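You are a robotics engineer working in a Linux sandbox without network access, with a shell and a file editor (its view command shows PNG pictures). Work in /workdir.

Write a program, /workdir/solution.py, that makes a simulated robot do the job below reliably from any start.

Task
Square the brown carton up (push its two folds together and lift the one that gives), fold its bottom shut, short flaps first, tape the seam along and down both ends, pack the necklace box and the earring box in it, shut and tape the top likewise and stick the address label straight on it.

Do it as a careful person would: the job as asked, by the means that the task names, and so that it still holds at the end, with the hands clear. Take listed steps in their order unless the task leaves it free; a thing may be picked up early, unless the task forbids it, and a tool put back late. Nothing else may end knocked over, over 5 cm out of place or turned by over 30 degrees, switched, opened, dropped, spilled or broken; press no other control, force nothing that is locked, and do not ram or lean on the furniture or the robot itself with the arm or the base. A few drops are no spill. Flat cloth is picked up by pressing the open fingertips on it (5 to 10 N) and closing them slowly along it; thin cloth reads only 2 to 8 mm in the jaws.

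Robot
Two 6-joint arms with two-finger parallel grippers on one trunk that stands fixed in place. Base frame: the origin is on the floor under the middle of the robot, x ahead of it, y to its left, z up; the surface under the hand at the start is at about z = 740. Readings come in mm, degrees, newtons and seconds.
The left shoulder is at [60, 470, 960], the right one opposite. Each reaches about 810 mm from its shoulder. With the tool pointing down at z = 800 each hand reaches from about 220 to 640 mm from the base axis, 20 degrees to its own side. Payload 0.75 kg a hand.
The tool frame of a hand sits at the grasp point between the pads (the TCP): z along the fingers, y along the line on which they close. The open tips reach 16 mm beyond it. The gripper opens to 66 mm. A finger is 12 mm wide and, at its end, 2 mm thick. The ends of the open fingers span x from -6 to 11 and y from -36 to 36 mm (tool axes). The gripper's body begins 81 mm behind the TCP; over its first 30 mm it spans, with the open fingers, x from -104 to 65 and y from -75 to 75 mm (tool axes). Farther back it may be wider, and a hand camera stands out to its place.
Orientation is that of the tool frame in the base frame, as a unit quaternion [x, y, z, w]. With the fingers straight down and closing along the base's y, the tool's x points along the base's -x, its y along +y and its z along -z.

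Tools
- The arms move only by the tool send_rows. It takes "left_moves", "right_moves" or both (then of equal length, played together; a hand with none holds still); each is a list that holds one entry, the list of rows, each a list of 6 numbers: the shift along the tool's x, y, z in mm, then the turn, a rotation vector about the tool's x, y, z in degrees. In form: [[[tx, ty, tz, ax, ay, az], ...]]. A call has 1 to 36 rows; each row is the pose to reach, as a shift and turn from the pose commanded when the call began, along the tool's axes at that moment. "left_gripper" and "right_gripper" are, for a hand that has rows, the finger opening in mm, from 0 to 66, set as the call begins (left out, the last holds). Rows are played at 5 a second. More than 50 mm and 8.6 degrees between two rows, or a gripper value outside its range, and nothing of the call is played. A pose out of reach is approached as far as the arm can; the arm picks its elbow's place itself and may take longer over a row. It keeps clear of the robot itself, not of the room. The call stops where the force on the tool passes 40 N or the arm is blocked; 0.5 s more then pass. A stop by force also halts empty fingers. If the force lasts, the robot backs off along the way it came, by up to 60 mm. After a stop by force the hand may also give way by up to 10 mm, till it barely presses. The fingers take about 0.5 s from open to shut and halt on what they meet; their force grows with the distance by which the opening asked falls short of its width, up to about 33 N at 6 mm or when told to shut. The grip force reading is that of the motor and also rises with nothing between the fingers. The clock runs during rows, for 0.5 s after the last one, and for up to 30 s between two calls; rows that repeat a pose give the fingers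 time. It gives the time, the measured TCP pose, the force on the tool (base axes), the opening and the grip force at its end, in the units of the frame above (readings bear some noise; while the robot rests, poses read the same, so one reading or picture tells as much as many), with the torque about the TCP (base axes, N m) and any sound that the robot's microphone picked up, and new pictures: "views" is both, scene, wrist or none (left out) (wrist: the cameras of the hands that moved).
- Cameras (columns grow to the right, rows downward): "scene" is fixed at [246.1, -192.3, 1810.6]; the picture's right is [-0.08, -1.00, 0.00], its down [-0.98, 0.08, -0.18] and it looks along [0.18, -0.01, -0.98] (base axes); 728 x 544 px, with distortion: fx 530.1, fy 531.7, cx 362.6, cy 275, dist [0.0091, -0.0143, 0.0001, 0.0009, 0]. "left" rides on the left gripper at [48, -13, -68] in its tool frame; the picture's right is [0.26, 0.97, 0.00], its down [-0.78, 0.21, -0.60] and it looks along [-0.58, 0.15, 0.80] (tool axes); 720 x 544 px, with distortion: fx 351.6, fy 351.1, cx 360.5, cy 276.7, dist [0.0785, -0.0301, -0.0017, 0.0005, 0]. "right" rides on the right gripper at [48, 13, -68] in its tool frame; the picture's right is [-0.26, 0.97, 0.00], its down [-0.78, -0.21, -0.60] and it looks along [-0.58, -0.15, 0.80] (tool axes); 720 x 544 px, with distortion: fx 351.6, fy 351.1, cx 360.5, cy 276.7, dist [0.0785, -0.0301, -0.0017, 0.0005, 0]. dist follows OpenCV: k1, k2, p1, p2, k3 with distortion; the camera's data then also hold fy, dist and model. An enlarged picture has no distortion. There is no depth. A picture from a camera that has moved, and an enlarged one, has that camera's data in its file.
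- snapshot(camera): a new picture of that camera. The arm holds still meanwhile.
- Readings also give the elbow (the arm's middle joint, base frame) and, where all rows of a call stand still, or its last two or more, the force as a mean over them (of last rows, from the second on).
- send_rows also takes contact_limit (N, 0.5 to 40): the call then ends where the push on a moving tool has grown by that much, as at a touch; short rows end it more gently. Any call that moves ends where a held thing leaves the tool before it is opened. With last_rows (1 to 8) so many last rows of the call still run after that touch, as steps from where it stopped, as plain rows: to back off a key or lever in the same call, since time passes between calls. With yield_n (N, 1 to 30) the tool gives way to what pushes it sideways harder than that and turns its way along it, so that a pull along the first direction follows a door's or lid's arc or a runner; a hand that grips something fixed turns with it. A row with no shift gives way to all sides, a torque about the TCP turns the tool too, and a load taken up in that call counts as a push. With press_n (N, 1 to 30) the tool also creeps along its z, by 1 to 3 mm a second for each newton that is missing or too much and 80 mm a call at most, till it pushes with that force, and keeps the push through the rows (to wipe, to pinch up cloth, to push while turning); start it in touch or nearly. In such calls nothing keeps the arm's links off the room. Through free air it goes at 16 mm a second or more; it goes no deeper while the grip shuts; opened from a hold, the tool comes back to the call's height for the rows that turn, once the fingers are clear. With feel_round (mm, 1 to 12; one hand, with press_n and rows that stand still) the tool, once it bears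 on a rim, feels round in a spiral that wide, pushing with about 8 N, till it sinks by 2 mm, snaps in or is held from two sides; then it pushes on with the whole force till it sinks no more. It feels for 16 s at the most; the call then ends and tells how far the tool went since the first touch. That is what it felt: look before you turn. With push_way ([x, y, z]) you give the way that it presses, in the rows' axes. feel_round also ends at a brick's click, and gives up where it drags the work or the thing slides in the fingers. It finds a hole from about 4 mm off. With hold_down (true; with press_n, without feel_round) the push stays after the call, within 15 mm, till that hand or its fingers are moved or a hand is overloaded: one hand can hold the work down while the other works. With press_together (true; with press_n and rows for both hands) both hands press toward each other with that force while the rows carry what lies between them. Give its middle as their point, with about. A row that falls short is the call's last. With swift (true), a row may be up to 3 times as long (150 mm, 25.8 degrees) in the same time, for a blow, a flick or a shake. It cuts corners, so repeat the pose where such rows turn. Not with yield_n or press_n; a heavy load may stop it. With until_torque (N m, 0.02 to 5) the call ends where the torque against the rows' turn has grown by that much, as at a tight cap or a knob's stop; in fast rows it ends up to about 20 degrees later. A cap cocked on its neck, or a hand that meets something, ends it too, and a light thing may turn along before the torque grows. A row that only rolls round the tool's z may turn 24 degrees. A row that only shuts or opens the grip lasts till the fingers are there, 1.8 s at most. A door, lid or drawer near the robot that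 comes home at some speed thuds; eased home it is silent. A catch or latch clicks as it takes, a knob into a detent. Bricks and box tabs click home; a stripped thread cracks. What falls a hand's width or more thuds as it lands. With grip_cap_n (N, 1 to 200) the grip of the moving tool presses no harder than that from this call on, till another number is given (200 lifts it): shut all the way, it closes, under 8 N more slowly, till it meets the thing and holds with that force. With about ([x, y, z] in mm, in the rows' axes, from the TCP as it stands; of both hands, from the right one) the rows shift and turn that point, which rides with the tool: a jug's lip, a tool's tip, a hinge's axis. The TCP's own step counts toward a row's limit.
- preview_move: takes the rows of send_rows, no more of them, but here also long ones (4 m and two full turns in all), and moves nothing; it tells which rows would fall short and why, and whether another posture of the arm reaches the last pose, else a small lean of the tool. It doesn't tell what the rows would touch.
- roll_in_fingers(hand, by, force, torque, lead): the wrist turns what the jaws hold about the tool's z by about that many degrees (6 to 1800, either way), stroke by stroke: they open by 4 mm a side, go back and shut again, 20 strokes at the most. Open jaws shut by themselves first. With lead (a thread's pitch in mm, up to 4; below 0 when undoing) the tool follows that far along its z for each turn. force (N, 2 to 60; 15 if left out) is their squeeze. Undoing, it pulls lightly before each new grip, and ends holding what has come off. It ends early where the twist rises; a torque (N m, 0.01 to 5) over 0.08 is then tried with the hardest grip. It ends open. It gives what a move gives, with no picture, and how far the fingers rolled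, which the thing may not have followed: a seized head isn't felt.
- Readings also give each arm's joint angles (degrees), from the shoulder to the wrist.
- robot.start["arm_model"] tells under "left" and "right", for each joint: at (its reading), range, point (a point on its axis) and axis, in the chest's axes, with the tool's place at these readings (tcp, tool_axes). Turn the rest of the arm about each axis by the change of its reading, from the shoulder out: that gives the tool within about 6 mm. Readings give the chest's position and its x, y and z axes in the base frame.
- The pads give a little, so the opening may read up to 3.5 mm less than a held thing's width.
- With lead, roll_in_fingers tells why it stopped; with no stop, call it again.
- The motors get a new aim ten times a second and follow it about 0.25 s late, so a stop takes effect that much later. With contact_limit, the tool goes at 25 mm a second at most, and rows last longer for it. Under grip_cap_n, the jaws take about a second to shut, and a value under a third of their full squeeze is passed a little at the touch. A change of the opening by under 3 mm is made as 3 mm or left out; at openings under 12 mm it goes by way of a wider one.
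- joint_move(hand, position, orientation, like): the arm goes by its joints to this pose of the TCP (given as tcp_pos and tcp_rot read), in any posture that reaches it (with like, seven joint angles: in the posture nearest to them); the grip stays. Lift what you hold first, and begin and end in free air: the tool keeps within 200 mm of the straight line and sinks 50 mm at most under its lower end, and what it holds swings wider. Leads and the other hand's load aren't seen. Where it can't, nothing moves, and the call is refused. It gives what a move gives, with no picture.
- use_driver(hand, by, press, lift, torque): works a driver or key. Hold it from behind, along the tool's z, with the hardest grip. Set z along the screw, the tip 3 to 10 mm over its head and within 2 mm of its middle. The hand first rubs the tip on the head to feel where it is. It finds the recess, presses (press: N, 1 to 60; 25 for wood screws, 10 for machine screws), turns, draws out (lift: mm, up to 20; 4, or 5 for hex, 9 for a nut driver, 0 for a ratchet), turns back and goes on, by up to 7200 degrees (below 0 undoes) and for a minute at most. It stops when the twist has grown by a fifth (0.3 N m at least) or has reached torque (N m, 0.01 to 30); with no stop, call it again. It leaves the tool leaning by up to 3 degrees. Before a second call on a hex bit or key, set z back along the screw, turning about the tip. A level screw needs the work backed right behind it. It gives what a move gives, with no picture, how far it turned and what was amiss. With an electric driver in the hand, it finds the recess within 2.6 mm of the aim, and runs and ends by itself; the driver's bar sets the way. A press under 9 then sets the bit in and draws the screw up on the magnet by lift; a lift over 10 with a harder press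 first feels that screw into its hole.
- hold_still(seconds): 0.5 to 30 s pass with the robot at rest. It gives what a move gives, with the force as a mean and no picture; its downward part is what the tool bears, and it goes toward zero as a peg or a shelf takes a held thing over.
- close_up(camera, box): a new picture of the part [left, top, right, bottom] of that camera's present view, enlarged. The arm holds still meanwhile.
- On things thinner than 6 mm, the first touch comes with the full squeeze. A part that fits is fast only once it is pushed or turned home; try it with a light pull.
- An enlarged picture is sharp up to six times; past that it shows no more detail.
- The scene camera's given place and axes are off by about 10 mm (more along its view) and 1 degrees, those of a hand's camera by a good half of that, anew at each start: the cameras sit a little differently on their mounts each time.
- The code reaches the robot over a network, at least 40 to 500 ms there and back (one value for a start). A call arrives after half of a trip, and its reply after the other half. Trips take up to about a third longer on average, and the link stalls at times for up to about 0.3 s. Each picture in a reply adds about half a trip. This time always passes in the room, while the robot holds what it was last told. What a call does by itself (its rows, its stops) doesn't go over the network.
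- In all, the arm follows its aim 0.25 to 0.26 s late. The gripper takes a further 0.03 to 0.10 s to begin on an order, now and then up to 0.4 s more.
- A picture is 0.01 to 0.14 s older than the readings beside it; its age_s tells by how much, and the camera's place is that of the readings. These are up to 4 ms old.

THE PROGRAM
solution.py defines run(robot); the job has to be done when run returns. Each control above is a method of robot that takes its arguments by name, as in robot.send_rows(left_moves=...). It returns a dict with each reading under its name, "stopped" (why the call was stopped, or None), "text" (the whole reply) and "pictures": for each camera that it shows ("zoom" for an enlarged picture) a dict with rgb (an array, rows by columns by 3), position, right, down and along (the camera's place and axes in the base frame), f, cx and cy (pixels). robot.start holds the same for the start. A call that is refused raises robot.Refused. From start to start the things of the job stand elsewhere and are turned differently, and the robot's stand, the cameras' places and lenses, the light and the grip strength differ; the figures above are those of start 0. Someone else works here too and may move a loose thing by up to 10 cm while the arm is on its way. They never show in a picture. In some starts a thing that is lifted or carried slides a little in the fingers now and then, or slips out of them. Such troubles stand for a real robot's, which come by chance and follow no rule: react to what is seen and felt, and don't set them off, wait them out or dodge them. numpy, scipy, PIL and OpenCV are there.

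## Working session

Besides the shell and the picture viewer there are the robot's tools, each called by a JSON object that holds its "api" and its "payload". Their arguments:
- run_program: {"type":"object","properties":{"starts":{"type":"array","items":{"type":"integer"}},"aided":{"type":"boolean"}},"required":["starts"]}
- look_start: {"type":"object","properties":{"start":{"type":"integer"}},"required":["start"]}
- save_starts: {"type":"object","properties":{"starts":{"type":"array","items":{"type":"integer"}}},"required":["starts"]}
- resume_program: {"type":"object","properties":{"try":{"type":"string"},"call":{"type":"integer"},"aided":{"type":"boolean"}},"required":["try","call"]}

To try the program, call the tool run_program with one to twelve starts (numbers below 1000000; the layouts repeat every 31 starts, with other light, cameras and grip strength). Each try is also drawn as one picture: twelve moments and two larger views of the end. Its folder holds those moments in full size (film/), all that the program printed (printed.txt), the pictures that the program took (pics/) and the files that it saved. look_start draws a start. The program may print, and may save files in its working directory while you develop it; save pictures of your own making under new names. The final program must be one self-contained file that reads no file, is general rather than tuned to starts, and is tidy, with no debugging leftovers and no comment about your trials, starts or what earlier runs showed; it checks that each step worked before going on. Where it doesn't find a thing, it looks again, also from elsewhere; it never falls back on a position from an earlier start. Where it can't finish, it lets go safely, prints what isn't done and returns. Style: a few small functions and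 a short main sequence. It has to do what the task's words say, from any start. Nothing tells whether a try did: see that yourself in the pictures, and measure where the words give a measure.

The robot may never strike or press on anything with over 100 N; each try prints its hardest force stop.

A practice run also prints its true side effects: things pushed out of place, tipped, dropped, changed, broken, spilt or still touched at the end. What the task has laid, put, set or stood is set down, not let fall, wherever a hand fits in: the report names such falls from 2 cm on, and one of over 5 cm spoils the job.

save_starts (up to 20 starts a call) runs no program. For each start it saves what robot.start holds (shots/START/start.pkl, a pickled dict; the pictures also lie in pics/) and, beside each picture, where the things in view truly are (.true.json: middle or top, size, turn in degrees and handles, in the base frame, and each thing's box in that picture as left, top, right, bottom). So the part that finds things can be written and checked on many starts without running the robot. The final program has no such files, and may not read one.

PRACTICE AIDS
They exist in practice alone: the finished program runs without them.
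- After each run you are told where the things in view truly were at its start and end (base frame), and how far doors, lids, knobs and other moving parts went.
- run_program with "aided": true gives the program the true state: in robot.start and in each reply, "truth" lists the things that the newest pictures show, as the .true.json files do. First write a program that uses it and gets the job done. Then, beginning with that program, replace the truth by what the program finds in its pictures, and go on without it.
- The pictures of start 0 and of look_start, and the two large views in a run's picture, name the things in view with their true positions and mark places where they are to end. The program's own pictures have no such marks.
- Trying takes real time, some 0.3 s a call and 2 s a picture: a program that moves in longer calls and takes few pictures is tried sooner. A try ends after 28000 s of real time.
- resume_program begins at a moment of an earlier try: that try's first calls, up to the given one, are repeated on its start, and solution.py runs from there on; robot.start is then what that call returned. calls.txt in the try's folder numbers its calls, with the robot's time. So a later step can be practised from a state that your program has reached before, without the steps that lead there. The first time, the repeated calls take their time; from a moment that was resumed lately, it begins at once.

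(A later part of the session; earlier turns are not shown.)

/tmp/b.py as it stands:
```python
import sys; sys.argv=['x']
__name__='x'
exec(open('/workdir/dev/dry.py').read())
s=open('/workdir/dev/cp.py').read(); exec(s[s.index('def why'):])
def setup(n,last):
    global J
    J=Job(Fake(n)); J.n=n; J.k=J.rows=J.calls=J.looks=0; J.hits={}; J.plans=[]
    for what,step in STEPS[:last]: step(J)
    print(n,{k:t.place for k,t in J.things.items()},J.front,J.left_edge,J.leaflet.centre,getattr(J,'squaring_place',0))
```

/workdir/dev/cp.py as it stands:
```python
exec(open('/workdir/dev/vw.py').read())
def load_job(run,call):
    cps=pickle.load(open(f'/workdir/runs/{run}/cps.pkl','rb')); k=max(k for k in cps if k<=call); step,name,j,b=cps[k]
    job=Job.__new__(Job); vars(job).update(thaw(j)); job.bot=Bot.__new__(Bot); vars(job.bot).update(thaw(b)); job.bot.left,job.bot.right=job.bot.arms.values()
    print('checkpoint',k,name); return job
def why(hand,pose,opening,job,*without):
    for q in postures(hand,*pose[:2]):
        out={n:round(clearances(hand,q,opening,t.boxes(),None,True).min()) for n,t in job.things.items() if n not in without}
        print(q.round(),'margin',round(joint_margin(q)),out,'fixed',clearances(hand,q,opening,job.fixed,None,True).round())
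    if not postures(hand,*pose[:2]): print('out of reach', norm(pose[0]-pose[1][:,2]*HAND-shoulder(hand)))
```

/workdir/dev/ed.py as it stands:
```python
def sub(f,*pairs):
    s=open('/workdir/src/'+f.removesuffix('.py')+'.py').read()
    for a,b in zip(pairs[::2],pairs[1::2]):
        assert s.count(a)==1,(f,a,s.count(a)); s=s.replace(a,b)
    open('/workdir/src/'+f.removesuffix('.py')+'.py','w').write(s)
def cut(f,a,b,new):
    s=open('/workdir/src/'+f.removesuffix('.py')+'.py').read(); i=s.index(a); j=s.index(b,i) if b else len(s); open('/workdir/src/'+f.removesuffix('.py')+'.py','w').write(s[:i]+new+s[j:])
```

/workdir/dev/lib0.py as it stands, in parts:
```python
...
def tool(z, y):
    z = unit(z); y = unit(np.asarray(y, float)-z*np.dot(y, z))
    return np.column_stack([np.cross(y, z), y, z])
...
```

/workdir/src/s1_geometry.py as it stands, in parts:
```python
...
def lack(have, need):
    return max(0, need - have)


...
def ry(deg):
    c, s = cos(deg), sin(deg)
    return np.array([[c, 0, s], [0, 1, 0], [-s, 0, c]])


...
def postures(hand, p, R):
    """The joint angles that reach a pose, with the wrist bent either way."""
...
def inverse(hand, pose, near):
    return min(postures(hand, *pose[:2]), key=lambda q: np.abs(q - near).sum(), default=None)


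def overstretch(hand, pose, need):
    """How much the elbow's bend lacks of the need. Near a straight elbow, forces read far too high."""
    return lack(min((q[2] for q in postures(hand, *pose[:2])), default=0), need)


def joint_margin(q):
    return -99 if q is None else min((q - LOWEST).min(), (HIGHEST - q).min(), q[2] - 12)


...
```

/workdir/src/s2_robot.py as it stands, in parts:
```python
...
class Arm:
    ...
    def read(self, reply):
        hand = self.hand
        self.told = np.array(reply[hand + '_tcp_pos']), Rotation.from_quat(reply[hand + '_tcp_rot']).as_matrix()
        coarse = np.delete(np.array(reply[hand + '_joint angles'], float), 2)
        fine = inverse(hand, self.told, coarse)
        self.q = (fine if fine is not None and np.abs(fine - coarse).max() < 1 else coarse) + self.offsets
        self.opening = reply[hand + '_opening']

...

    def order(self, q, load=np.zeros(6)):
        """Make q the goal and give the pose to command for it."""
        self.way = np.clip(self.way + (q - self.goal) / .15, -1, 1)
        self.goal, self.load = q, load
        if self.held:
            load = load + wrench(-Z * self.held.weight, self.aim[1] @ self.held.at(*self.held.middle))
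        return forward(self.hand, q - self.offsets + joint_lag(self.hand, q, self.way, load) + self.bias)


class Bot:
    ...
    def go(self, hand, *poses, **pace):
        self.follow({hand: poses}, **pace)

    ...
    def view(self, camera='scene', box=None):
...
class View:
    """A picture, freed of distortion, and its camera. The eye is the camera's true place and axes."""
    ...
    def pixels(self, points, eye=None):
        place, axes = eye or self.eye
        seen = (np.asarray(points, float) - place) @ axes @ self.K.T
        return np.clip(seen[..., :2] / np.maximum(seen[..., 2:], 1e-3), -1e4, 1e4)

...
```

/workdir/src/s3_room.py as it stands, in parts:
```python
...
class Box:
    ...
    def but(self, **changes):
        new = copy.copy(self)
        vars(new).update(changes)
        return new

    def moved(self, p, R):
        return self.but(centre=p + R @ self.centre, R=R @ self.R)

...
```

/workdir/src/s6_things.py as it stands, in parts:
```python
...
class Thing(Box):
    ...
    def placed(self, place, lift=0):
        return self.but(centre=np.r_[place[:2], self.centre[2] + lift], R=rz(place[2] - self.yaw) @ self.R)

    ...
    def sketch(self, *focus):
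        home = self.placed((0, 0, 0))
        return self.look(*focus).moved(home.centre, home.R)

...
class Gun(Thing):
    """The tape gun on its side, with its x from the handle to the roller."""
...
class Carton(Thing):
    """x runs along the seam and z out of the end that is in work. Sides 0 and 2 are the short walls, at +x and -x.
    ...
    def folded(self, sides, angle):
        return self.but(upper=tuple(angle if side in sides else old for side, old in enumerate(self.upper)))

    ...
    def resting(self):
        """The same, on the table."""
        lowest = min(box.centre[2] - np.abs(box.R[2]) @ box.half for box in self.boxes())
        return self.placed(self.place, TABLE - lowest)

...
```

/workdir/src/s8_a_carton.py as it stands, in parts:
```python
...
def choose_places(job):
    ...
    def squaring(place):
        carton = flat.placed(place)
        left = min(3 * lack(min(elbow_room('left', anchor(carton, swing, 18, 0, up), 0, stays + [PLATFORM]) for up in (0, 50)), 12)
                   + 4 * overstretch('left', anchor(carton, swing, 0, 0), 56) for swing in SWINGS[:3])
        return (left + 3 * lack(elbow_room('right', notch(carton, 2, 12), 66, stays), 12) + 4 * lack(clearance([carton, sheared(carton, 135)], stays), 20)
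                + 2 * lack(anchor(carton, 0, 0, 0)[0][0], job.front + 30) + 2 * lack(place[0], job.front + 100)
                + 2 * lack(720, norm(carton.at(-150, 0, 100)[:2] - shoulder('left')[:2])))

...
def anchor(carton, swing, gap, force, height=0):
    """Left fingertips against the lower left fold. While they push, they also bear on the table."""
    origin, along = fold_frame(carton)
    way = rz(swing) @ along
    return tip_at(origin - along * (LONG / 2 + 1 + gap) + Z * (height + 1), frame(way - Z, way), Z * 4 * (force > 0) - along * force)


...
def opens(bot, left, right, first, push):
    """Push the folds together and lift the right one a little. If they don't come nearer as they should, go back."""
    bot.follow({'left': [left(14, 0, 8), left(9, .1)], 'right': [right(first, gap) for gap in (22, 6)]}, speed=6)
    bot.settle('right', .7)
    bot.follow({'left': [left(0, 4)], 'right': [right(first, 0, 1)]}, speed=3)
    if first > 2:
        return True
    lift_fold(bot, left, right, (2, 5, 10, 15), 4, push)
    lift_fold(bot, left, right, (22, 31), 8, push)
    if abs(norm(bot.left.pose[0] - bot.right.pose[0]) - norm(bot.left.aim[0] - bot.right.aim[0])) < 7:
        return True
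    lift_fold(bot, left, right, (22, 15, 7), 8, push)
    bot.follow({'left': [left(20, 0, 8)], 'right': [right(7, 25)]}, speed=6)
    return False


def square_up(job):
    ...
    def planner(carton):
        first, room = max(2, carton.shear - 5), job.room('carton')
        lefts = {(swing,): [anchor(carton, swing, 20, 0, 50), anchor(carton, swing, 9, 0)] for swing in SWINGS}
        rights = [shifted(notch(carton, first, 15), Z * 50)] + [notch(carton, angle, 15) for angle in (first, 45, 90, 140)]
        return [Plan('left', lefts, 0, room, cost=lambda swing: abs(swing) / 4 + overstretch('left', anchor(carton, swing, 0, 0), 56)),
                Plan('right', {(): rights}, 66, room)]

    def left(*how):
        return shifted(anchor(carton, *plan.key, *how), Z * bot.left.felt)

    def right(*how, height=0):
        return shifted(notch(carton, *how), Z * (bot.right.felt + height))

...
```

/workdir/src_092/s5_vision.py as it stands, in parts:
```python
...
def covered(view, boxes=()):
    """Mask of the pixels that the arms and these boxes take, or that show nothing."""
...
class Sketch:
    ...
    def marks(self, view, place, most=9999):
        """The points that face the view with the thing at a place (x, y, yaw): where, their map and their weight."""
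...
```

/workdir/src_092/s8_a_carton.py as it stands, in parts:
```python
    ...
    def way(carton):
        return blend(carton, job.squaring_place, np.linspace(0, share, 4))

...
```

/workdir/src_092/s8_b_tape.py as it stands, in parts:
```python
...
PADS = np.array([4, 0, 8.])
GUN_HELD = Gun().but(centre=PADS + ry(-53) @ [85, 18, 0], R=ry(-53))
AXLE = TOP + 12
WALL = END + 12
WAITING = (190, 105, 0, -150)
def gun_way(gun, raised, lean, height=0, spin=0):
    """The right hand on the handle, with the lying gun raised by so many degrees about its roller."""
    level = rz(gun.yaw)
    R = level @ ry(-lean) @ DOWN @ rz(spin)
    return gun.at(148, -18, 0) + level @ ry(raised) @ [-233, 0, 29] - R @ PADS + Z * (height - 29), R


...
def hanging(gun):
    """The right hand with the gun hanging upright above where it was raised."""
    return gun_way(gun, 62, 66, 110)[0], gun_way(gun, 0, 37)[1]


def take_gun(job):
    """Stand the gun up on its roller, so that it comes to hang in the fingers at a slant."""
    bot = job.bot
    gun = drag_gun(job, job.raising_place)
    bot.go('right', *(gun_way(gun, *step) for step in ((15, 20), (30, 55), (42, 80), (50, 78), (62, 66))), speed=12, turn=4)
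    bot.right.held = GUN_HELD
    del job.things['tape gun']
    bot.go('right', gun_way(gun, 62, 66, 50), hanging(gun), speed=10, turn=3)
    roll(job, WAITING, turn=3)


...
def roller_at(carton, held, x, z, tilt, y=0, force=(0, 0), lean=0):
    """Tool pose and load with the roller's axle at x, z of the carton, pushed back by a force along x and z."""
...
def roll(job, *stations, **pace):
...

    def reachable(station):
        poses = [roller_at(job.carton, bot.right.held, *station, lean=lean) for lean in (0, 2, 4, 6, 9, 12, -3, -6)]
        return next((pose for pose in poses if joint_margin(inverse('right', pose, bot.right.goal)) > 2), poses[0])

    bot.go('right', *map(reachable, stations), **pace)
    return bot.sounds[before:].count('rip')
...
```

```bash
cd /workdir && cat > /tmp/e4.py <<'EOF'
exec(open('dev/ed.py').read())
sub('s8_a_carton', "+ 4 * overstretch('left', anchor(carton, swing, 0, 0), 56) for swing", "+ 2 * overstretch('left', anchor(carton, swing, 0, 0), 52) for swing",
 "abs(swing) / 4 + overstretch('left', anchor(carton, swing, 0, 0), 56))", "abs(swing) / 4 + overstretch('left', anchor(carton, swing, 0, 0), 52))",
 "    if first > 2:\n        return True\n", "    bot.left.stand()\n    if first > 2:\n        return True\n")
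sub('s2_robot', '''    def order(self, q, load=np.zeros(6)):''', '''    def stand(self):
        """Stop pushing against the friction in shoulder and elbow, which reads as a force on the tool."""
        self.way[1:3] = 0

    def order(self, q, load=np.zeros(6)):''')
EOF
python3 /tmp/e4.py; grep -n "TROUBLE\|STOP" runs/092_start11/log.txt | cut -c1-260; python3 dev/tp.py 092
```

```text
75:258 621s TROUBLE Trouble('stopped in row 8 (right hand): the force on the tool passed its limit at 40 N (the readings are from after the stop)') ['shut_and_tape:2215', 'tape_far_half:2021', 'roll_on_wall:1990', 'roll:2440', 'roll:1969', 'go:311', 'follow:24
104:325 777s TROUBLE Trouble('stopped in row 6 (right hand): the force on the tool passed its limit at 40 N (the readings are from after the stop)') ['shut_and_tape:2215', 'tape_far_half:2021', 'roll_on_wall:1990', 'roll:2440', 'roll:1969', 'go:311', 'follow:2
133:393 938s TROUBLE Trouble('stopped in row 4 (right hand): the force on the tool passed its limit at 40 N (the readings are from after the stop)') ['shut_and_tape:2215', 'tape_far_half:2021', 'roll_on_wall:1990', 'roll:2440', 'roll:1969', 'go:311', 'follow:2
165:476 1124s TROUBLE Trouble('stopped in row 3 (right hand): the force on the tool passed its limit at 40 N (the readings are from after the stop)') ['shut_and_tape:2215', 'tape_far_half:2021', 'roll_on_wall:1989', 'roll:2440', 'roll:1969', 'go:311', 'follow:
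168:486 1133s TROUBLE Trouble('stopped in row 5 (right hand): the force on the tool passed its limit at 40 N (the readings are from after the stop)') ['recover:2296', 'let_go:2277', 'park_gun:1978', 'roll:2440', 'roll:1969', 'go:311', 'follow:2493', 'follow:30
11  210 s3 F [0,12 t7 s1.2 e-4,5,-6] T1(8) T1(4) T2(5) W1(-2) !stopped in row
11  288 s3 F [-2,6 t6 s1.2 e-4,5,-6] T1(9) T0(4) T2(4) W1(0) !stopped in row
11  355 s3 F [1,6 t4 s1.2 e-4,5,-4] T1(6) T0(5) T3(1) W1(-2) !stopped in row
11  441 s3 F [0,7 t4 s1.2 e-4,5,-5] T1(7) T1(2) T2(0) !stopped in row
15  222 s3 F [9,-10 t-7 s1.3 e4,2,-4] [1,9 t4 s1.3 e-5,2,0] T1(5) T0(5) T3(0) W1(0) W1(-2)
15  279 s3 N [8,13 t5 s2.2 e0,10,-2] W1(1) W2(-1) T1(3) T1(3) T3(3)
15  543 s6 F [11,-12 t-9 s1.3 e5,2,-3] [3,11 t6 s1.4 e-4,2,-1] T1(4) T0(4) T3(0) W1(-3) W3(-4)
15  597 s6 N [8,13 t6 s2.2 e-2,7,-2] !stopped in row
15  683 s6 F [12,-18 t-12 s1.3 e7,1,-3] [11,6 t2 s1.3 e3,2,-6] T1(-2) T0(-2) T3(-4) W0(-4) W0(-2) W0(-5) W2(-2)
15  734 s6 N [10,9 t3 s2.2 e0,5,-5] W1(4) W2(-1) T1(6) T0(2) T3(1)
22  343 s3 F [-2,5 t0 s0.6 e-2,4,-1] T1(4) T0(4) T2(0) W1(-4) W2(-4)
22  392 s3 N [-3,9 t2 s1.8 e-4,6,0] W0(-1) W2(1) T1(7) T0(2) T3(3)
22  615 s6 F [10,-6 t-12 s0.3 e5,4,2] [18,3 t-20 s0.3 e19,4,-13] [-2,15 t-3 s1.4 e-8,4,-1] [-8,15 t6 s0.7 e-14,4,0] T1(13) T1(6) T0(2) T2(-7) W1(-5) W2(-5)
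22  681 s6 N [2,18 t8 s1.3 e-5,6,0] W1(0) W2(1) T1(7) T1(2) T3(3)
27  215 s3 F [4,6 t2 s1.1 e-1,1,-1] T1(3) T0(3) T3(1) W1(-2) W2(-2)
27  268 s3 N [6,9 t4 s2.0 e0,3,-1] W0(1) W2(1) T1(3) T1(3) T3(3)
27  503 s6 F [-2,8 t2 s1.1 e-4,0,0] T1(3) T0(4) T3(2) W1(-2) W3(-4)
27  553 s6 N [2,10 t2 s2.1 e-4,2,1] W1(0) W2(0) T1(4) T0(5) T3(5)
 3  351 s3 F [1,11 t10 s0.3 e-5,2,-2] T1(6) T1(3) T2(2) W1(-2) W1(-5)
 3  401 s3 N [5,16 t6 s1.3 e-2,5,-4] W0(-1) W2(0) T0(11) T1(2) T3(3) !the tape gun i
 3  646 s6 F [-6,4 t10 s0.2 e-14,2,-7] T1(13) T0(5) T0(4) W1(-1) W2(-4)
 3  695 s6 N [6,15 t4 s1.3 e-4,5,-3] W1(0) W2(0) T1(12) T1(2) T3(3) bare48. !a part of the 
 3  766 s6 F [1,-3 t-14 s0.2 e0,1,-16] [11,-1 t-21 s0.3 e10,2,-12] [41,-3 t-12 s0.9 e36,2,-9] [39,17 t2 s0.4 e32,2,3] T0(-4) T0(-8) T1(-9) T0(0) T2(-14) W1(-6) W0(1) W0(-14) W2(-9) bare108.5 !a part of the 
 3  894 s6 F [6,-8 t-16 s0.2 e9,2,-18] [6,-10 t-28 s0.3 e14,2,-20] [17,-25 t-22 s0.9 e25,1,-31] [4,-33 t-31 s0.5 e23,1,-40] T0(-5) T0(-12) T0(-11) T0(-9) T0(-13) W0(-12) W0(-2) W0(-14) W0(-2) W0(-16) W0(-4) bare108.5 !a part of the 
 3 1006 s6 F [6,-2 t-15 s0.3 e7,2,-13] [8,-8 t-30 s0.3 e15,2,-19] [22,-33 t-25 s0.9 e34,2,-32] [43,-35 t-23 s0.7 e50,2,-27] T0(-8) T0(-18) T0(-15) T0(-5) T0(-13) W0(-8) W0(-8) W0(-10) W0(-7) W0(-13) W0(-7) bare108.5 !a part of the 
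 3 1119 s6 F [4,-1 t-14 s0.3 e6,2,-14] [13,5 t-18 s0.3 e14,2,-6] [5,13 t-2 s1.1 e2,2,-1] [-2,14 t10 s0.4 e-4,2,0] T1(5) T0(5) T4(0) W1(-1) W3(-4)
30  305 s3 F [7,9 t4 s1.2 e0,0,0] T1(3) T0(3) T2(3) W1(-2) W2(-4)
30  358 s3 N [8,13 t6 s2.1 e-1,5,0] W0(0) W2(1) T1(5) T0(5) T4(4)
30  584 s6 F [6,9 t5 s1.2 e0,0,-1] T1(2) T0(2) T3(1) W1(-1) W2(-4)
30  636 s6 N [7,13 t6 s2.1 e-1,6,0] !stopped in row
30  700 s6 F [6,10 t6 s1.2 e-1,1,0] T1(2) T0(3) T2(2) W1(-1) W2(-5)
30  740 s6 N [7,13 t6 s2.1 e-1,5,-1] W1(0) W2(1) T1(4) T0(4) T4(4)
 4  226 s3 F [4,10 t3 s1.3 e1,4,3] T1(4) T0(4) T2(0) W1(-2) W2(-5)
 4  275 s3 N [3,16 t6 s2.1 e-4,11,5] W0(0) W2(1) T1(9) T1(3) T3(3)
 4  497 s6 F [6,1 t1 s1.0 e0,4,4] T0(1) T0(1) T0(0) W1(-2) W2(-4) !the tape does 
 4  565 s6 F [1,2 t1 s1.0 e-1,4,-6] T1(2) T1(2) T2(0) W0(-1) W2(-3)
 4  614 s6 N [4,11 t4 s2.1 e0,9,2] W1(-2) W2(1) T1(6) T0(2) T4(3)
 7  260 s3 F [14,-4 t-7 s0.4 e2,-2,1] [13,8 t3 s0.4 e0,-2,-1] T1(2) T0(3) T2(0) W1(-1) W1(-2)
 7  315 s3 N [15,11 t4 s1.3 e0,6,-4] W0(1) W2(1) T1(5) T1(4) T3(4)
 7  533 s6 F [13,-3 t2 s0.3 e4,-1,1] T0(-2) T0(-2) T0(-3) W0(-7) W0(-6) W0(-9) W0(-7) W0(-10) W0(-7) !the tape does 
 7  631 s6 F [2,1 t-1 s0.2 e-7,-1,29] T0(5) T0(0) T0(-15) W0(-13) W0(-7) W0(-11) W0(-6) W0(-16) W0(-6) !the tape does 
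 7  702 s6 F [7,-7 t-13 s0.3 e-3,-2,-4] [14,-10 t-28 s0.3 e16,0,-24] [19,-6 t-15 s1.0 e5,-1,-3] [18,26 t2 s0.8 e5,-1,6] T0(-3) T1(2) T3(-4) W0(-3) W0(-2) W0(-3) W1(-3) W0(-5) W2(-3)
 7  774 s6 N [11,12 t4 s1.3 e-3,0,-5] W1(4) W2(1) T0(13) T1(3) T3(2)
 8  279 s3 F [4,9 t3 s1.3 e-1,1,-2] T1(2) T0(3) T2(2) W1(-3) W2(-2)
 8  334 s3 N [2,12 t4 s2.2 e-2,4,0] W0(0) W2(1) T1(7) T1(2) T3(2)
 8  558 s6 F [10,8 t3 s1.3 e5,2,-2] T0(-2) T1(2) T2(1) W1(-4) W2(-4)
 8  610 s6 N [3,11 t5 s2.2 e-4,6,-3] W1(-1) W2(1) T0(7) T1(2) T3(2)
 9  241 s3 F [0,6 t2 s1.2 e-2,0,1] T1(4) T1(5) T2(4) W1(0) W2(-2)
 9  292 s3 N [0,12 t4 s2.2 e-4,5,4] W0(-1) W2(1) T1(13) T0(3) T3(3)
 9  583 s6 F [-1,6 t2 s1.2 e-3,1,2] T1(4) T1(5) T2(6) W1(-2) W3(-2)
 9  635 s6 N [1,12 t4 s2.1 e-5,5,3] W1(-1) W2(1) T1(8) T1(2) T3(2)
```

```bash
cd /workdir && cat src/dv_run.py; W=200 ./lg 092_start11 2>/dev/null | sed -n 60,130p
```

```text
# ---- DEV RUNNER
import sys
def freeze(o):
    if isinstance(o, (Box, Arm, View)): return {'__c': type(o).__name__, 'v': {k: freeze(v) for k, v in vars(o).items() if k != 'rgb'}}
    if isinstance(o, dict): return {k: freeze(v) for k, v in o.items()}
    if isinstance(o, list): return [freeze(v) for v in o]
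    return copy.deepcopy(o)
def thaw(o):
    if isinstance(o, dict) and '__c' in o:
        c = globals()[o['__c']]; n = c.__new__(c); vars(n).update(thaw(o['v'])); return n
    if isinstance(o, dict): return {k: thaw(v) for k, v in o.items()}
    if isinstance(o, list): return [thaw(v) for v in o]
    return o
CPS = {}
def checkpoint(job, name):
    log = job.bot.robot
    CPS[log.n] = (log.step, name, freeze({k: v for k, v in vars(job).items() if k != 'bot'}), freeze({k: v for k, v in vars(job.bot).items() if k not in ('robot', 'left', 'right')}))
def restore(job, run, call):
    cps = pickle.load(open(f'/workdir/runs/{run}/cps.pkl', 'rb')); step, name, j, b = cps[max(k for k in cps if k <= call)]
    vars(job).update(thaw(j)); vars(job.bot).update(thaw(b)); job.bot.left, job.bot.right = job.bot.arms.values()
    log = job.bot.robot; log.n = call
    r = log.start if 'left_tcp_pos' in log.start else log.hold_still(seconds=.5)
    for a in job.bot.arms.values(): a.read(r)
    if call not in cps:
        for h in SIDE: job.bot.jump(h)
    return step
TNAME = {'label': 'address label', 'label feeder': 'address label', 'tape gun': 'red tape gun', 'carton': 'brown carton'}
def versus(thing, T):
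    t = T.get(TNAME.get(thing.name, thing.name))
    if thing.name != 'carton':
        if t is None: return 'no truth'
        d = thing.place-np.r_[t['centre'][:2], t['yaw']+90*(thing.name != 'tape gun')]; d[2] = wrap(d[2], 180)
        return f'err {d}' + (f" tilt {t['tilt']}" if t['tilt'] else '')
    walls = [thing.at(*thing.wall(s)[0]) for s in range(4)]
    ds = [min((walls[s]-T[n]['centre'] for s in ss), key=norm) for n, ss in (('brown carton', (1, 3)), ('back wall', (1, 3)), ('left wall', (0, 2)), ('right wall', (0, 2))) if n in T]
    up = ['-']*4
    for n, f in T.items():
        if n.endswith('flap'):
            s, e = min(((s, e) for s in range(4) for e in (1, -1)), key=lambda k: norm(thing.at(*thing.flap(k[0], 0, k[1])[0])-f['pivot']))
            if e == 1: up[s] = round(f['now'])
    return (f"err {np.mean(ds, 0) if ds else ''} yaw {wrap(thing.yaw-t['yaw'], 180) if t else 99:.1f} tilt {t and t['tilt']} shear {thing.shear}/{T.get('left wall', {}).get('now')}"
            f" flaps {[a if a is None else round(a) for a in thing.upper]}/{up}").replace("'", '')
def callers(skip=2):
    f = sys._getframe(skip); out = []
    while f and f.f_code.co_name != 'run':
        if f.f_code.co_name not in ('<lambda>', 'planner', '<listcomp>', 'wrapped', 'until', 'attempt'): out.append(f.f_code.co_name)
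        f = f.f_back
    return out
LOG = []
def note(log, *words): LOG.append(f'{log.n} {log.t:.0f}s '+' '.join(str(w) for w in words))
_judge, _measure, _plan, _best_fit = judge, Job.measure, Plan.__init__, best_fit
FITS = []; MOVED = {}
def judge(evidences, sketch, place):
    global JUDGED; JUDGED = _judge(evidences, sketch, place); return JUDGED
def best_fit(evidences, guesses, reach, turn):
    r = _best_fit(evidences, guesses, reach, turn); FITS.append(([e.view.index for e in evidences], freeze(list(guesses)), freeze(r), reach, turn, callers())); return r
def _logged_measure(self, *guesses):
    log = self.bot.robot; first = len(log.views)
    try: return _measure(self, *guesses)
    finally:
        T = {}
        for v in log.views[first:]: T.update(v['truth'])
        th = thaw(FITS[-1][2])
        note(log, f'  F{len(FITS)-1}', '<'.join(callers()[:2]), th.name[:6], th.place.round(), 'q%.2f s%.1f' % JUDGED, ''.join(v['camera'][0] for v in log.views[first:]), versus(th, T))
        for o in self.things.values():
            t = T.get(TNAME.get(o.name, o.name))
            if t and o.name not in ('carton', 'label feeder', th.name) and norm(o.centre[:2]-t['centre'][:2]) > 18 and MOVED.get(o.name) != t['centre']:
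                MOVED[o.name] = t['centre']; note(log, '  MOVED', o.name, o.place, t['centre'], t['yaw'], t['tilt'])
Job.measure = _logged_measure
def _logged_plan(self, *a, **k):
    _plan(self, *a, **k)
    note(THE_LOG, '    plan', next(c for c in callers() if c not in ('engage', 'push_plan', 'fold_plan')), self.hand[0], round(self.score), str(tuple(np.round(x).astype(int).tolist() for x in self.key if not isinstance(x, Box))).replace(' ', ''))
Plan.__init__ = _logged_plan
def wrapped(name):
    f = globals()[name]
    def wrapped(job, *a, **k):
        checkpoint(job, name); note(job.bot.robot, name.upper(), *[x for x in a if isinstance(x, (int, str))]); return f(job, *a, **k)
    wrapped.__name__ = name; globals()[name] = wrapped
for _n in 'drag_flat square_up stand_up carry slide_shut turn_over fold_short_flaps crimp spread_long_flaps shut_long_flaps hold_flaps drag_gun flip_gun pick_item set_item_down tape_far_half tape_near_half put_gun_down bare_ends peel_label lay_label press_label recover'.split(): wrapped(_n)
_roll = roll
def roll(job, *s, **k):
    r = _roll(job, *s, **k)
    if any(len(x) > 4 for x in s): note(job.bot.robot, '    roll', s[-1][:2], 'rips', r, 'e', job.carton.R.T@(job.bot.right.pose[0]-job.bot.right.aim[0]), 'op', job.bot.right.opening)
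    return r
_seat = see_gun_seat
def see_gun_seat(job):
    log = job.bot.robot; arm = job.bot.right
    try: _seat(job)
    finally:
        t = log.truth.get('red tape gun'); g = arm.held.moved(*arm.pose); d = arm.held.seen_from(GUN_HELD.centre, GUN_HELD.R)
        note(log, '  seat', d.centre, 'turn %.1f' % heading(d.R[[0, 2], 0]), 'q%.2f s%.1f' % JUDGED, t and f"err in gun {g.R.T@(g.centre-t['centre'])} truth {t['yaw']} {t['tilt']} {t['foot_top_z']}")
        FITS[-1] = (FITS[-1][0], freeze([GUN_HELD.moved(*arm.pose)]), freeze(g), 0, 0, ['seat']); LOG[-1] += f' F{len(FITS)-1}'
_taped, _packed, _attempt, _settle = is_taped, find_item, attempt, Bot.settle
def is_taped(carton, views, middle, along):
    r = _taped(carton, views, middle, along); note(THE_LOG, '    taped', middle, r, 'view', views[-1].index); return r
def find_item(job, item):
    _packed(job, item); log = job.bot.robot; t = log.truth.get(item.name)
    note(log, '    packed', item.name, item.name in job.packed, t and (job.carton.R.T@(t['centre']-job.carton.centre), round(wrap(t['yaw']+90-job.carton.yaw, 180)), t['tilt']))
def settle(self, hand, *a):
    _settle(self, hand, *a); arm = self.arms[hand]
    if isinstance(arm.held, Label):
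        l = arm.held.moved(*arm.pose); THE_JOB.look_at(l); t = self.robot.truth.get('address label')
        note(self.robot, '    label at', l.centre, round(l.yaw), 'view', len(self.robot.views)-1, t and (t['centre'], t['yaw'], t['tilt'], t['foot_top_z']))
Bot.settle = settle
def loud(f):
    def wrapped(job):
        try: return f(job)
        except Exception as e:
            log = job.bot.robot; where = [f'{x.name}:{x.lineno}' for x in traceback.extract_tb(e.__traceback__) if x.name not in ('wrapped', '<lambda>', 'until')]
            note(log, 'TROUBLE', repr(e), where); print(f'  call {log.n}', [w.split(':')[0] for w in where][-4:])
            if not isinstance(e, Trouble): traceback.print_exc()
            for cam in ('scene', 'left', 'right'): job.bot.view(cam)
            note(log, '  views', len(log.views)-3, {k: (t['centre'], t['yaw'], t['tilt']) for k, t in getattr(log, 'last', {}).items() if k in ('red tape gun', 'necklace box', 'earring box', 'brown carton')})
            raise
    return wrapped
recover = loud(recover)
def run(robot):
    global THE_LOG, THE_JOB
    log = THE_LOG = Log(robot); job = THE_JOB = Job(log); first = restore(job, *RESUME) if RESUME else 0; t0 = time.time()
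    try:
        for log.step in range(first, LAST):
            what, step = STEPS[log.step]; log.tag = what; checkpoint(job, what); note(log, '==', log.step, what)
            attempt(job, loud(step), 1+RECOVER)
            if log.step == 0: note(log, 'edges', job.front, job.left_edge)
        checkpoint(job, 'end'); print('ALL STEPS RAN')
    except Exception as e:
        print('FAILED', log.step, what, repr(e))
    finally:
        import resource
        print('calls', log.n, 'robot s', round(log.t), 'real s', round(time.time()-t0), 'cpu', round(time.process_time()), 'MB', resource.getrusage(0).ru_maxrss//1024)
        dump_views(log); pickle.dump(CPS, open('cps.pkl', 'wb')); pickle.dump(FITS, open('fits.pkl', 'wb')); open('log.txt', 'w').write('\n'.join(LOG)+'\n')
```

```bash
cd /workdir && grep -h "TROUBLE" runs/092_start{15,30,3,4,7,8,9,22,27}/log.txt | cut -c1-330 | sed 's/(the readings are from after the stop)//'; sed -n '/^def tape_near_half/,/^def is_taped/p' runs/092_start30/solution.py | head -5; grep -n "" runs/092_start30/solution.py | sed -n '2038,2052p'
```

```text
614 1735s TROUBLE Trouble('stopped in row 2 (right hand): the force on the tool passed its limit at 40 N ') ['shut_top:2241', 'shut_and_tape:2217', 'tape_near_half:2047', 'roll_on_wall:1989', 'roll:2440', 'roll:1969', 'go:311', 'follow:2493', 'follow:308', 'play:288']
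624 1746s TROUBLE Trouble('stopped in row 3 (right hand): the force on the tool passed its limit at 40 N ') ['recover:2296', 'let_go:2277', 'park_gun:1980', 'roll:2440', 'roll:1969', 'go:311', 'follow:2493', 'follow:308', 'play:288']
635 1760s TROUBLE Trouble('stopped in row 3 (right hand): the force on the tool passed its limit at 40 N ') ['recover:2296', 'let_go:2277', 'park_gun:1981', 'roll:2440', 'roll:1969', 'go:311', 'follow:2493', 'follow:308', 'play:288']
841 2273s TROUBLE Lost('the label is not seen') ['stick_label:2255', 'press_label:2165', '_logged_measure:2417', 'measure:1251']
867 2335s TROUBLE Lost('the label is not seen') ['stick_label:2255', 'press_label:2165', '_logged_measure:2417', 'measure:1251']
893 2398s TROUBLE Lost('the label is not seen') ['stick_label:2255', 'press_label:2165', '_logged_measure:2417', 'measure:1251']
918 2460s TROUBLE Lost('the label is not seen') ['stick_label:2255', 'press_label:2165', '_logged_measure:2417', 'measure:1251']
943 2521s TROUBLE Lost('the label is not seen') ['stick_label:2255', 'press_label:2165', '_logged_measure:2417', 'measure:1251']
651 1609s TROUBLE Trouble('stopped in row 2 (right hand): the force on the tool passed its limit at 40 N ') ['shut_top:2241', 'shut_and_tape:2217', 'tape_near_half:2046', 'settle:2458', 'settle:340', 'play:288']
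442 1054s TROUBLE Lost('the tape gun is not seen') ['shut_and_tape:2219', 'put_gun_down:1913', 'release_gun:1869', 'leave:1325', '_logged_measure:2417', 'measure:1251']
743 1840s TROUBLE Trouble('a part of the seam has no tape') ['shut_top:2241', 'shut_and_tape:2222']
850 2070s TROUBLE Trouble('a part of the seam has no tape') ['shut_top:2241', 'shut_and_tape:2222']
983 2366s TROUBLE Trouble('a part of the seam has no tape') ['shut_top:2241', 'shut_and_tape:2222']
1096 2617s TROUBLE Trouble('a part of the seam has no tape') ['shut_top:2241', 'shut_and_tape:2222']
548 1570s TROUBLE Trouble('the tape does not hold the flaps') ['shut_top:2241', 'shut_and_tape:2215', 'tape_far_half:2025']
592 1561s TROUBLE Trouble('the tape does not hold the flaps') ['shut_top:2241', 'shut_and_tape:2215', 'tape_far_half:2025']
685 1818s TROUBLE Trouble('the tape does not hold the flaps') ['shut_top:2241', 'shut_and_tape:2215', 'tape_far_half:2025']
115 285s TROUBLE Lost('the necklace box has moved') ['room_and_flip:2500', 'make_room:2191', 'clear_the_way:1476', 'pick_item:1427']
423 1182s TROUBLE Lost('the necklace box has moved') ['pack_boxes:2236', 'pack_item:1483', 'pick_item:1427']
455 1239s TROUBLE Lost('the necklace box has moved') ['pack_boxes:2236', 'pack_item:1483', 'pick_item:1427']
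149 357s TROUBLE Lost('the carton is not seen') ['square_carton:2203', 'square_up:1617', 'leave:1325', '_logged_measure:2417', 'measure:1251']
205 532s TROUBLE Trouble('stopped in row 9 (right hand): the force on the tool passed its limit at 40 N ') ['square_carton:2203', 'square_up:1609', 'follow:2493', 'follow:308', 'play:288']
def tape_near_half(job):
    """Tape up the near wall and along the seam, onto the first piece."""
    bot = job.bot
    if not bot.right.held:
        take_gun(job)
2038:    bot = job.bot
2039:    if not bot.right.held:
2040:        take_gun(job)
2041:    seat_gun(job)
2042:    carton, plan = engage(job, 'carton', lambda carton: [steady_plan(job, carton)])
2043:    bot.go('left', plan.poses[1], speed=6)
2044:    bear_down(job, 20)
2045:    roll(job, (-30, 90, 0, -140), (-155, 70, 0, -60), (-150, 5, 0), turn=3)
2046:    bot.settle('right')
2047:    roll_on_wall(job, -1, (2, 53), 2)
2048:    roll(job, (-134, 55, 2), speed=4)
2049:    bot.left.busy = False
2050:    bot.go('left', plan.poses[0], shifted(plan.poses[0], carton.R @ [-30, 110, 40]), speed=12)
2051:    roll(job, (-135, 100, 8), speed=10)
2052:    job.withdraw()
```

```bash
cd /workdir && cat > /tmp/e5.py <<'EOF'
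exec(open('dev/ed.py').read())
sub('s8_b_tape', '''    def reachable(station):
        poses = [roller_at(job.carton, bot.right.held, *station, lean=lean) for lean in (0, 2, 4, 6, 9, 12, -3, -6)]
        return next((pose for pose in poses if joint_margin(inverse('right', pose, bot.right.goal)) > 2), poses[0])
''', '''    def reachable(station):
        poses = {lean: roller_at(job.carton, bot.right.held, *station, lean=lean) for lean in (0, 2, 4, 6, 9, 12, -3, -6)}
        return poses[min(poses, key=lambda lean: .8 * abs(lean) + overstretch('right', poses[lean], 47)
                         + 20 * lack(joint_margin(inverse('right', poses[lean], bot.right.goal)), 2))]
''')
EOF
python3 /tmp/e5.py; cat > /tmp/t1.py <<'EOF'
exec(open('/tmp/b.py').read())
import io, contextlib
with contextlib.redirect_stdout(io.StringIO()): setup(7,1)
c=Carton().but(R=np.eye(3),shear=90).folded(range(4),90)
held=GUN_HELD.moved(GUN_HELD.R@[5,12,0],np.eye(3))
for name,cc in (('bottom',c.resting()),('top',c.but(lower=(90,)*4).resting())):
  for pl in ((395,-85,-50),(415,-85,-50),(425,-75,-50),(395,-40,-50),(415,-40,-50),(425,-20,-50),(440,-30,-50)):
    k=cc.placed(pl); out=[]
    for st in (WAITING,(15,AXLE,25),(100,AXLE,28),(WALL+7,42,50),(WALL,0,50),(-155,70,0,-60),(-150,5,0),(-WALL,2,2),(-WALL,53,2),(-135,100,8),(-88,AXLE,10)):
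        poses={l:roller_at(k,held,*st,lean=l) for l in (0,2,4,6,9,12,-3,-6)}
        l=min(poses,key=lambda l:.8*abs(l)+overstretch('right',poses[l],47))
        out.append(f"{99-overstretch('right',poses[0],99):.0f}>{l}:{99-overstretch('right',poses[l],99):.0f}")
    print(name,pl,' '.join(f'{o:9s}' for o in out))
EOF
OMP_NUM_THREADS=1 python3 /tmp/t1.py
```

```text
bottom (395, -85, -50) 86>0:86   74>0:74   65>0:65   57>0:57   66>0:66   59>0:59   61>0:61   69>0:69   55>0:55   43>2:51   65>0:65  
bottom (415, -85, -50) 83>0:83   68>0:68   58>0:58   47>0:47   57>0:57   57>0:57   58>0:58   66>0:66   52>0:52   38>2:47   61>0:61  
bottom (425, -75, -50) 81>0:81   64>0:64   53>0:53   41>2:46   52>0:52   52>0:52   53>0:53   62>0:62   46>0:46   29>4:49   56>0:56  
bottom (395, -40, -50) 83>0:83   67>0:67   60>0:60   57>0:57   65>0:65   39>2:47   40>2:48   53>0:53   33>4:51   0>6:47    51>0:51  
bottom (415, -40, -50) 80>0:80   61>0:61   53>0:53   47>0:47   57>0:57   37>4:52   36>2:45   50>0:50   26>4:48   0>9:55    46>0:46  
bottom (425, -20, -50) 76>0:76   54>0:54   45>2:52   40>2:46   51>0:51   0>6:49    0>6:49    37>2:46   0>9:55    0>9:46    33>4:51  
bottom (440, -30, -50) 75>0:75   51>0:51   39>2:47   26>6:48   43>2:48   21>6:52   0>6:52    39>2:48   0>6:47    0>9:47    33>4:52  
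top (395, -85, -50) 99>0:99   88>0:88   80>0:80   67>0:67   73>0:73   77>0:77   76>0:76   83>0:83   74>0:74   67>0:67   82>0:82  
top (415, -85, -50) 99>0:99   84>0:84   74>0:74   59>0:59   65>0:65   76>0:76   74>0:74   80>0:80   71>0:71   65>0:65   79>0:79  
top (425, -75, -50) 98>0:98   80>0:80   70>0:70   54>0:54   61>0:61   72>0:72   69>0:69   76>0:76   67>0:67   60>0:60   75>0:75  
top (395, -40, -50) 99>0:99   83>0:83   76>0:76   67>0:67   73>0:73   63>0:63   60>0:60   70>0:70   59>0:59   52>0:52   71>0:71  
top (415, -40, -50) 98>0:98   78>0:78   70>0:70   59>0:59   65>0:65   62>0:62   58>0:58   67>0:67   56>0:56   49>0:49   67>0:67  
top (425, -20, -50) 94>0:94   72>0:72   65>0:65   54>0:54   60>0:60   53>0:53   47>0:47   58>0:58   45>2:53   36>4:53   59>0:59  
top (440, -30, -50) 93>0:93   69>0:69   61>0:61   46>0:46   53>0:53   56>0:56   49>0:49   60>0:60   47>0:47   37>2:47   59>0:59  
```

```bash
cd /workdir && W=220 ./lg 092_start30 625 665 | cut -c1-220; python3 - <<'EOF'
import pickle, numpy as np
np.set_printoptions(precision=0, suppress=True)
for r,c in (('092_start30',651),('092_start15',614)):
    V=pickle.load(open(f'/workdir/runs/{r}/views.pkl','rb'))
    for v in V:
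        if c<=v['call']<=c+1: print(r,v['call'],v['arms']['right'],v['arms']['left'])
EOF
sed -n '644,652p' runs/092_start30/calls.txt | cut -c1-300
```

```text
625 roll (15,64.25) rips 1 e [-2.1 -3.5 1.9] op 21.8
626 roll (15,64.25) rips 0 e [-2.9 -4.2 2.2] op 21.8
627 roll (100,64.25) rips 3 e [-4.7 -3.8 1.3] op 21.8
629 roll (120.5,42) rips 1 e [-1 -4.3 2.1] op 22.9
630 roll (122.5,0) rips 2 e [-4.1 -4.2 -2.5] op 22.7
636 F74 l<tape_far_half [410 -26 -53] q0.55 s1.8 ls err [-3.2 1.7 0.2] yaw -0.6 flaps [90,92,90,92]/[91,90,96,90]
636 TAPE_NEAR_HALF
641 seat [7.4 0 12.7] turn 6.5 q0.67 s2.1 err in gun [-1.3 5.5 -0.5] truth -23 88 [879,1193] F75
644 F76 e<tape_near_half [412 -27 -52] q0.48 s0.9 ls err [-1.4 0.6 0.2] yaw -0.2 shear 91.5/87.9 flaps [90,92,90,92]/[91,90,96,90]
651 TROUBLE Trouble('stopped in row 2 (right hand): the force on the tool passed its limit at 40 N (the readings are from after the stop)') ['shut_top:2241','shut_and_tape:2217','tape_near_half:2046','settle:2458','settl
654 views 268 {'brown carton': ([472,21,792],-52,90),'necklace box': ([442,-7,762],-142,0),'earring box': ([381,-46,763],38,3),'red tape gun': ([292,124,916],-76,91)}
654 RECOVER
663 F77 find<recover [411 -26 -53] q0.54 s1.8 ls err [-2.8 1.7 0.2] yaw -0.7 flaps [90,92,90,92]/[91,90,96,90]
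663 PUT_GUN_DOWN
092_start30 652 (array([ 73.,  47.,  28., -17.,  81.,  34.]), 22.0) (array([42., 46., 65., 37., 56., 12.]), 0.0)
092_start15 615 (array([ 73.,  44.,  32., -17.,  79.,  35.]), 22.0) (array([43., 49., 59., 36., 59., 14.]), 0.0)
644 1591.9 s close_up
645 1596.0 s send_rows
646 1598.9 s send_rows
647 1604.6 s send_rows
648 1605.8 s send_rows
649 1607.0 s send_rows
650 1607.8 s joint_move
651 1608.7 s joint_move
652 1608.8 s snapshot
```

```bash
cd /workdir && sed -n '/^def covered/,/^class Sketch/p;/^def in_sight/,/^def /p;/^def judge/,/^def /p;/^def agreement/,/^def /p' src/s5_vision.py | head -150
```

```text
def covered(view, boxes=()):
    """Mask of the pixels that the arms and these boxes take, or that show nothing."""
    shapes = [box.skin(60) for box in boxes]
    for hand, (q, opening) in view.arms.items():
        p, R = forward(hand, q)
        shapes += [p + (FINGER + Y * opening / 2) * [1.05, side, 1] @ R.T for side in (1, -1)]
        if hand != view.camera:
            parts = arm_boxes(hand, q, opening)
            shapes += [box.grown(8).skin(60) for box in parts[:5]] + [box.grown(22).skin(60) for box in parts[7:]]
    mask = (view.rgb.max(2) == 0).astype(np.uint8)
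    for points in shapes:
        points = points[(points - view.eye[0]) @ view.eye[1][:, 2] > 8]
        if len(points) > 2:
            cv2.fillConvexPoly(mask, cv2.convexHull(view.pixels(points).astype(np.int32)), 1)
    mask[[0, -1]] = mask[:, [0, -1]] = 1
    return cv2.dilate(mask, np.ones((9, 9))) > 0


class Evidence:
    """A view as maps that speak for (above 0) or against (below 0) an edge or a colour at each pixel."""

    def __init__(self, view, hiding=()):
        self.view, self.open, self.stacks = view, ~covered(view, hiding), {}
        colours = colour_maps(view.rgb)
        self.edges = [(edges * 150).astype(np.uint8) for edges in edge_maps(view.rgb)]
        self.colours = [((200 * colours[colour] - 100) * self.open).astype(np.int8) for colour in COLOURS[1:]]

    def maps(self, slack):
        """All maps in hundredths, with their edges widened by so many pixels."""
        if slack not in self.stacks:
            if len(self.stacks) > 2:
                del self.stacks[next(iter(self.stacks))]
            wide = [cv2.dilate(edges, np.ones((2 * slack + 1,) * 2)) for edges in self.edges]
            usual = [max(30, int(cv2.mean(edges, self.open.view(np.uint8))[0]) * (slack > 0)) for edges in wide]
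            wide = [cv2.subtract(edges, level, dtype=cv2.CV_8S) * self.open for edges, level in zip(wide, usual)]
            self.stacks[slack] = np.array(wide + self.colours).ravel()
        return self.stacks[slack]

    def seen_from(self, p, R):
        """The same, with its camera given in another frame."""
        new = copy.copy(self)
        new.view = copy.copy(self.view)
        new.view.eye = R.T @ (self.view.eye[0] - p), R.T @ self.view.eye[1]
        return new


class Sketch:
def in_sight(eye, points, solids):
    free = np.ones(len(points), bool)
    for box in solids:
        start = box.R.T @ (points - box.centre).T
        way = (box.R.T @ (eye - box.centre))[:, None] - start + 1e-9
        middle, half = -start / way, np.abs(np.maximum(box.half - .3, .01)[:, None] / way)
        free &= np.maximum((middle - half).max(0), 0) > (middle + half).min(0)
    return free


def agreement(evidence, sketch, place, shifts=np.zeros((1, 2)), slack=0, most=9999):
def agreement(evidence, sketch, place, shifts=np.zeros((1, 2)), slack=0, most=9999):
    """For each shift of the place, the sum of what a view says for the sketch; and the weight of all that faces it."""
    view = evidence.view
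    points, kinds, weights = sketch.marks(view, place, most)
    if not len(points):
        return np.zeros(len(shifts)), 1
    lens = view.eye[1] @ view.K.T
    seen, moves = ((points - view.eye[0]) @ lens).astype(np.float32), (shifts @ lens[:2]).astype(np.float32)
    u, v, depth = (seen[:, k] + moves[:, k, None] for k in range(3))
    (width, height), depth = view.size, np.maximum(depth, 1)
    u, v = (np.clip(w / depth + .5, 0, size - 1).astype(np.int32) for w, size in ((u, width), (v, height)))
    maps = evidence.maps(min(int(slack * view.K[0, 0] / norm(view.eye[0] - points.mean(0))), 8))
    return maps[(kinds * height + v) * width + u] @ weights / 100, np.abs(weights).sum() + 1e-9


def scan(evidences, sketch, place, reach, turn, step, turn_step, most=9999):
def judge(evidences, sketch, place):
    """How well what is seen of the sketch fits, and what share of it is seen."""
    said, seen, whole = np.zeros(3)
    for evidence in evidences:
        total, weight = agreement(evidence, sketch, place, slack=2)
        points, _, weights = sketch.marks(evidence.view, place)
        u, v = np.clip(evidence.view.pixels(points) + .5, 0, evidence.view.size - 1).astype(int).T
        said, seen, whole = said + total[0], seen + np.abs(weights) @ evidence.open[v, u], whole + weight
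    return said / max(seen, 1e-9), seen / whole * len(evidences)
```

```bash
cd /workdir && cat > /tmp/e6.py <<'EOF'
exec(open('dev/ed.py').read())
sub('s8_b_tape', "GUN_HELD = Gun().but(centre=PADS + ry(-53) @ [85, 18, 0], R=ry(-53))", "GUN_HELD = Gun().but(centre=PADS + ry(-58) @ [88, 18, 2], R=ry(-58))",
 "    return gun_way(gun, 62, 66, 110)[0], gun_way(gun, 0, 37)[1]", "    return gun_way(gun, 66, 56, 105)[0], gun_way(gun, 0, 32)[1]",
 '''    bot.go('right', *(gun_way(gun, *step) for step in ((15, 20), (30, 55), (42, 80), (50, 78), (62, 66))), speed=12, turn=4)
''', '''    steps = (15, 20), (30, 55), (42, 80), (50, 72), (62, 60), (76, 46)
    bot.go('right', *(gun_way(gun, *step) for step in steps), speed=12, turn=4)
''', "gun_way(gun, 62, 66, 50), hanging(gun)", "gun_way(gun, 76, 46, 45), hanging(gun)")
EOF
python3 /tmp/e6.py; cat > /tmp/t1.py <<'EOF'
exec(open('/tmp/b.py').read())
import io, contextlib
with contextlib.redirect_stdout(io.StringIO()): setup(7,1)
c=Carton().but(R=np.eye(3),shear=90).folded(range(4),90)
ST=[WAITING,(70,120,45,-150),(130,110,25,-150),(100,130,45,-150),(70,120,45,-190),(250,110,-35,-150),(150,120,30,-220)]
print(ST)
res=[]
for n in range(33):
    pic=pickle.load(open(f'/workdir/shots/{n}/start.pkl','rb'))['pictures']['scene']; view=View(pic,'scene',None); out=[]
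    for cc,pl in ((c.resting(),(395,-85,-50)),(c.but(lower=(90,)*4).resting(),(400,-35,-50))):
        k=cc.placed(pl)
        for st in ST:
            pose=roller_at(k,GUN_HELD,*st); q=postures('right',*pose[:2])
            if not q: out.append(-1); continue
            view.arms={'right':(q[0],22)}; g=GUN_HELD.moved(*pose[:2]); op=~covered(view)
            pts,_,w=g.sketch().marks(view,g.place)
            u,v=np.clip(view.pixels(pts)+.5,0,view.size-1).astype(int).T
            out.append(100*np.abs(w)@op[v,u]/np.abs(w).sum())
    res.append(out); print(n,view.eye[0],np.array(out))
print(np.min(res,0))
EOF
OMP_NUM_THREADS=1 python3 /tmp/t1.py
```

```text
[(190, 105, 0, -150), (70, 120, 45, -150), (130, 110, 25, -150), (100, 130, 45, -150), (70, 120, 45, -190), (250, 110, -35, -150), (150, 120, 30, -220)]
0 [ 246. -192. 1811.] [19. 81. 79. 81. 83. 36. 88. 10. 79. 75. 80. 80. 43. 78.]
1 [ 110. -482. 2057.] [ 0. 72. 51. 72. 75. 54. 62.  0. 72. 50. 71. 73. 58. 56.]
2 [ 213.  182. 1697.] [81. 84. 81. 82. 83. 60. 79. 82. 89. 85. 88. 85. 53. 82.]
3 [ 323. -351. 1706.] [ 3. 78. 55. 78. 80. 71. 46.  0. 77. 42. 77. 79. 71. 72.]
4 [  98.   85. 2030.] [81. 89. 89. 90. 89. 19. 87. 49. 77. 72. 78. 88. 20. 87.]
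5 [  90.   38. 1721.] [73. 80. 77. 79. 92.  4. 89. 71. 83. 81. 83. 81.  6. 90.]
6 [ 243.  198. 1725.] [78. 80. 76. 76. 80. 65. 69. 78. 84. 81. 82. 82. 57. 79.]
7 [ 208. -288. 1691.] [ 7. 78. 75. 78. 79. 36. 34.  0. 77. 63. 77. 77. 41. 77.]
8 [ 281.  -59. 1752.] [78. 86. 85. 87. 83. 69. 81. 71. 86. 84. 86. 83. 73. 81.]
9 [ 339.  207. 1752.] [77. 80. 77. 80. 79. 74. 77. 76. 79. 77. 81. 78. 72. 77.]
10 [ 275.  196. 1701.] [78. 82. 80. 81. 82. 71. 62. 77. 82. 80. 84. 81. 64. 79.]
11 [ 208.  354. 2092.] [77. 81. 79. 81. 81. 61. 78. 76. 82. 79. 81. 80. 59. 79.]
12 [ 318. -310. 1706.] [ 5. 80. 67. 80. 66. 69. 25.  3. 78. 55. 78. 80. 69. 76.]
13 [ 351. -112. 1723.] [78. 88. 86. 87. 85. 80. 81. 63. 87. 86. 88. 85. 79. 83.]
14 [ 201.   13. 1766.] [85. 83. 80. 79. 78. 32. 57. 81. 90. 88. 90. 89. 42. 81.]
15 [-161.  964. 2050.] [76. 79. 79. 79. 79. 71. 79. 76. 79. 79. 79. 79. 69. 78.]
16 [ 360. -350. 1723.] [ 0. 80. 52. 80. 74. 77. 62.  0. 77. 42. 77. 79. 75. 59.]
17 [ 222.  -68. 1768.] [83. 90. 89. 90. 88. 50. 85. 47. 73. 72. 75. 89. 39. 87.]
18 [ 297.  -91. 1778.] [78. 87. 87. 88. 86. 78. 83. 63. 88. 86. 89. 86. 75. 83.]
19 [ 291.  -91. 1749.] [79. 89. 88. 90. 88. 77. 82. 66. 89. 88. 90. 88. 77. 86.]
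20 [ 306.  -95. 1744.] [79. 89. 88. 89. 88. 79. 79. 68. 89. 89. 89. 88. 81. 86.]
21 [ 342. -123. 1741.] [76. 86. 84. 87. 83. 80. 81. 55. 86. 84. 86. 83. 80. 82.]
22 [ 318. -218. 1743.] [22. 69. 71. 53. 51. 50. 13.  5. 81. 75. 81. 83. 62. 57.]
23 [ 261.  -13. 1711.] [82. 88. 87. 89. 86. 51. 82. 79. 88. 88. 89. 88. 70. 83.]
24 [  41.  -87. 2050.] [44. 80. 77. 80. 81. 15. 80. 34. 78. 76. 78. 79. 20. 79.]
25 [ 290.  212. 1778.] [78. 80. 76. 75. 79. 71. 61. 77. 80. 79. 79. 79. 67. 77.]
26 [ 278.   39. 1752.] [80. 84. 82. 86. 83. 67. 81. 79. 86. 84. 86. 84. 69. 81.]
27 [ 174.   21. 1732.] [60. 63. 57. 58. 58.  9. 28. 75. 81. 77. 75. 82. 20. 64.]
28 [ 226.   68. 1770.] [79. 84. 82. 84. 83. 28. 81. 76. 86. 82. 85. 81. 43. 80.]
29 [ 206.  -44. 2066.] [72. 89. 89. 90. 89. 67. 85. 39. 75. 72. 76. 89. 51. 87.]
30 [ 219.  228. 1688.] [79. 81. 78. 79. 81. 71. 72. 81. 87. 82. 86. 85. 52. 80.]
31 [ 164. -198. 1793.] [32. 79. 77. 80. 82. 26. 81. 11. 77. 75. 78. 79. 32. 80.]
32 [ 192. -100. 1777.] [49. 78. 74. 78. 90. 22. 87. 36. 81. 79. 82. 75. 26. 86.]
[ 0. 63. 51. 53. 51.  4. 13.  0. 72. 42. 71. 73.  6. 56.]
```

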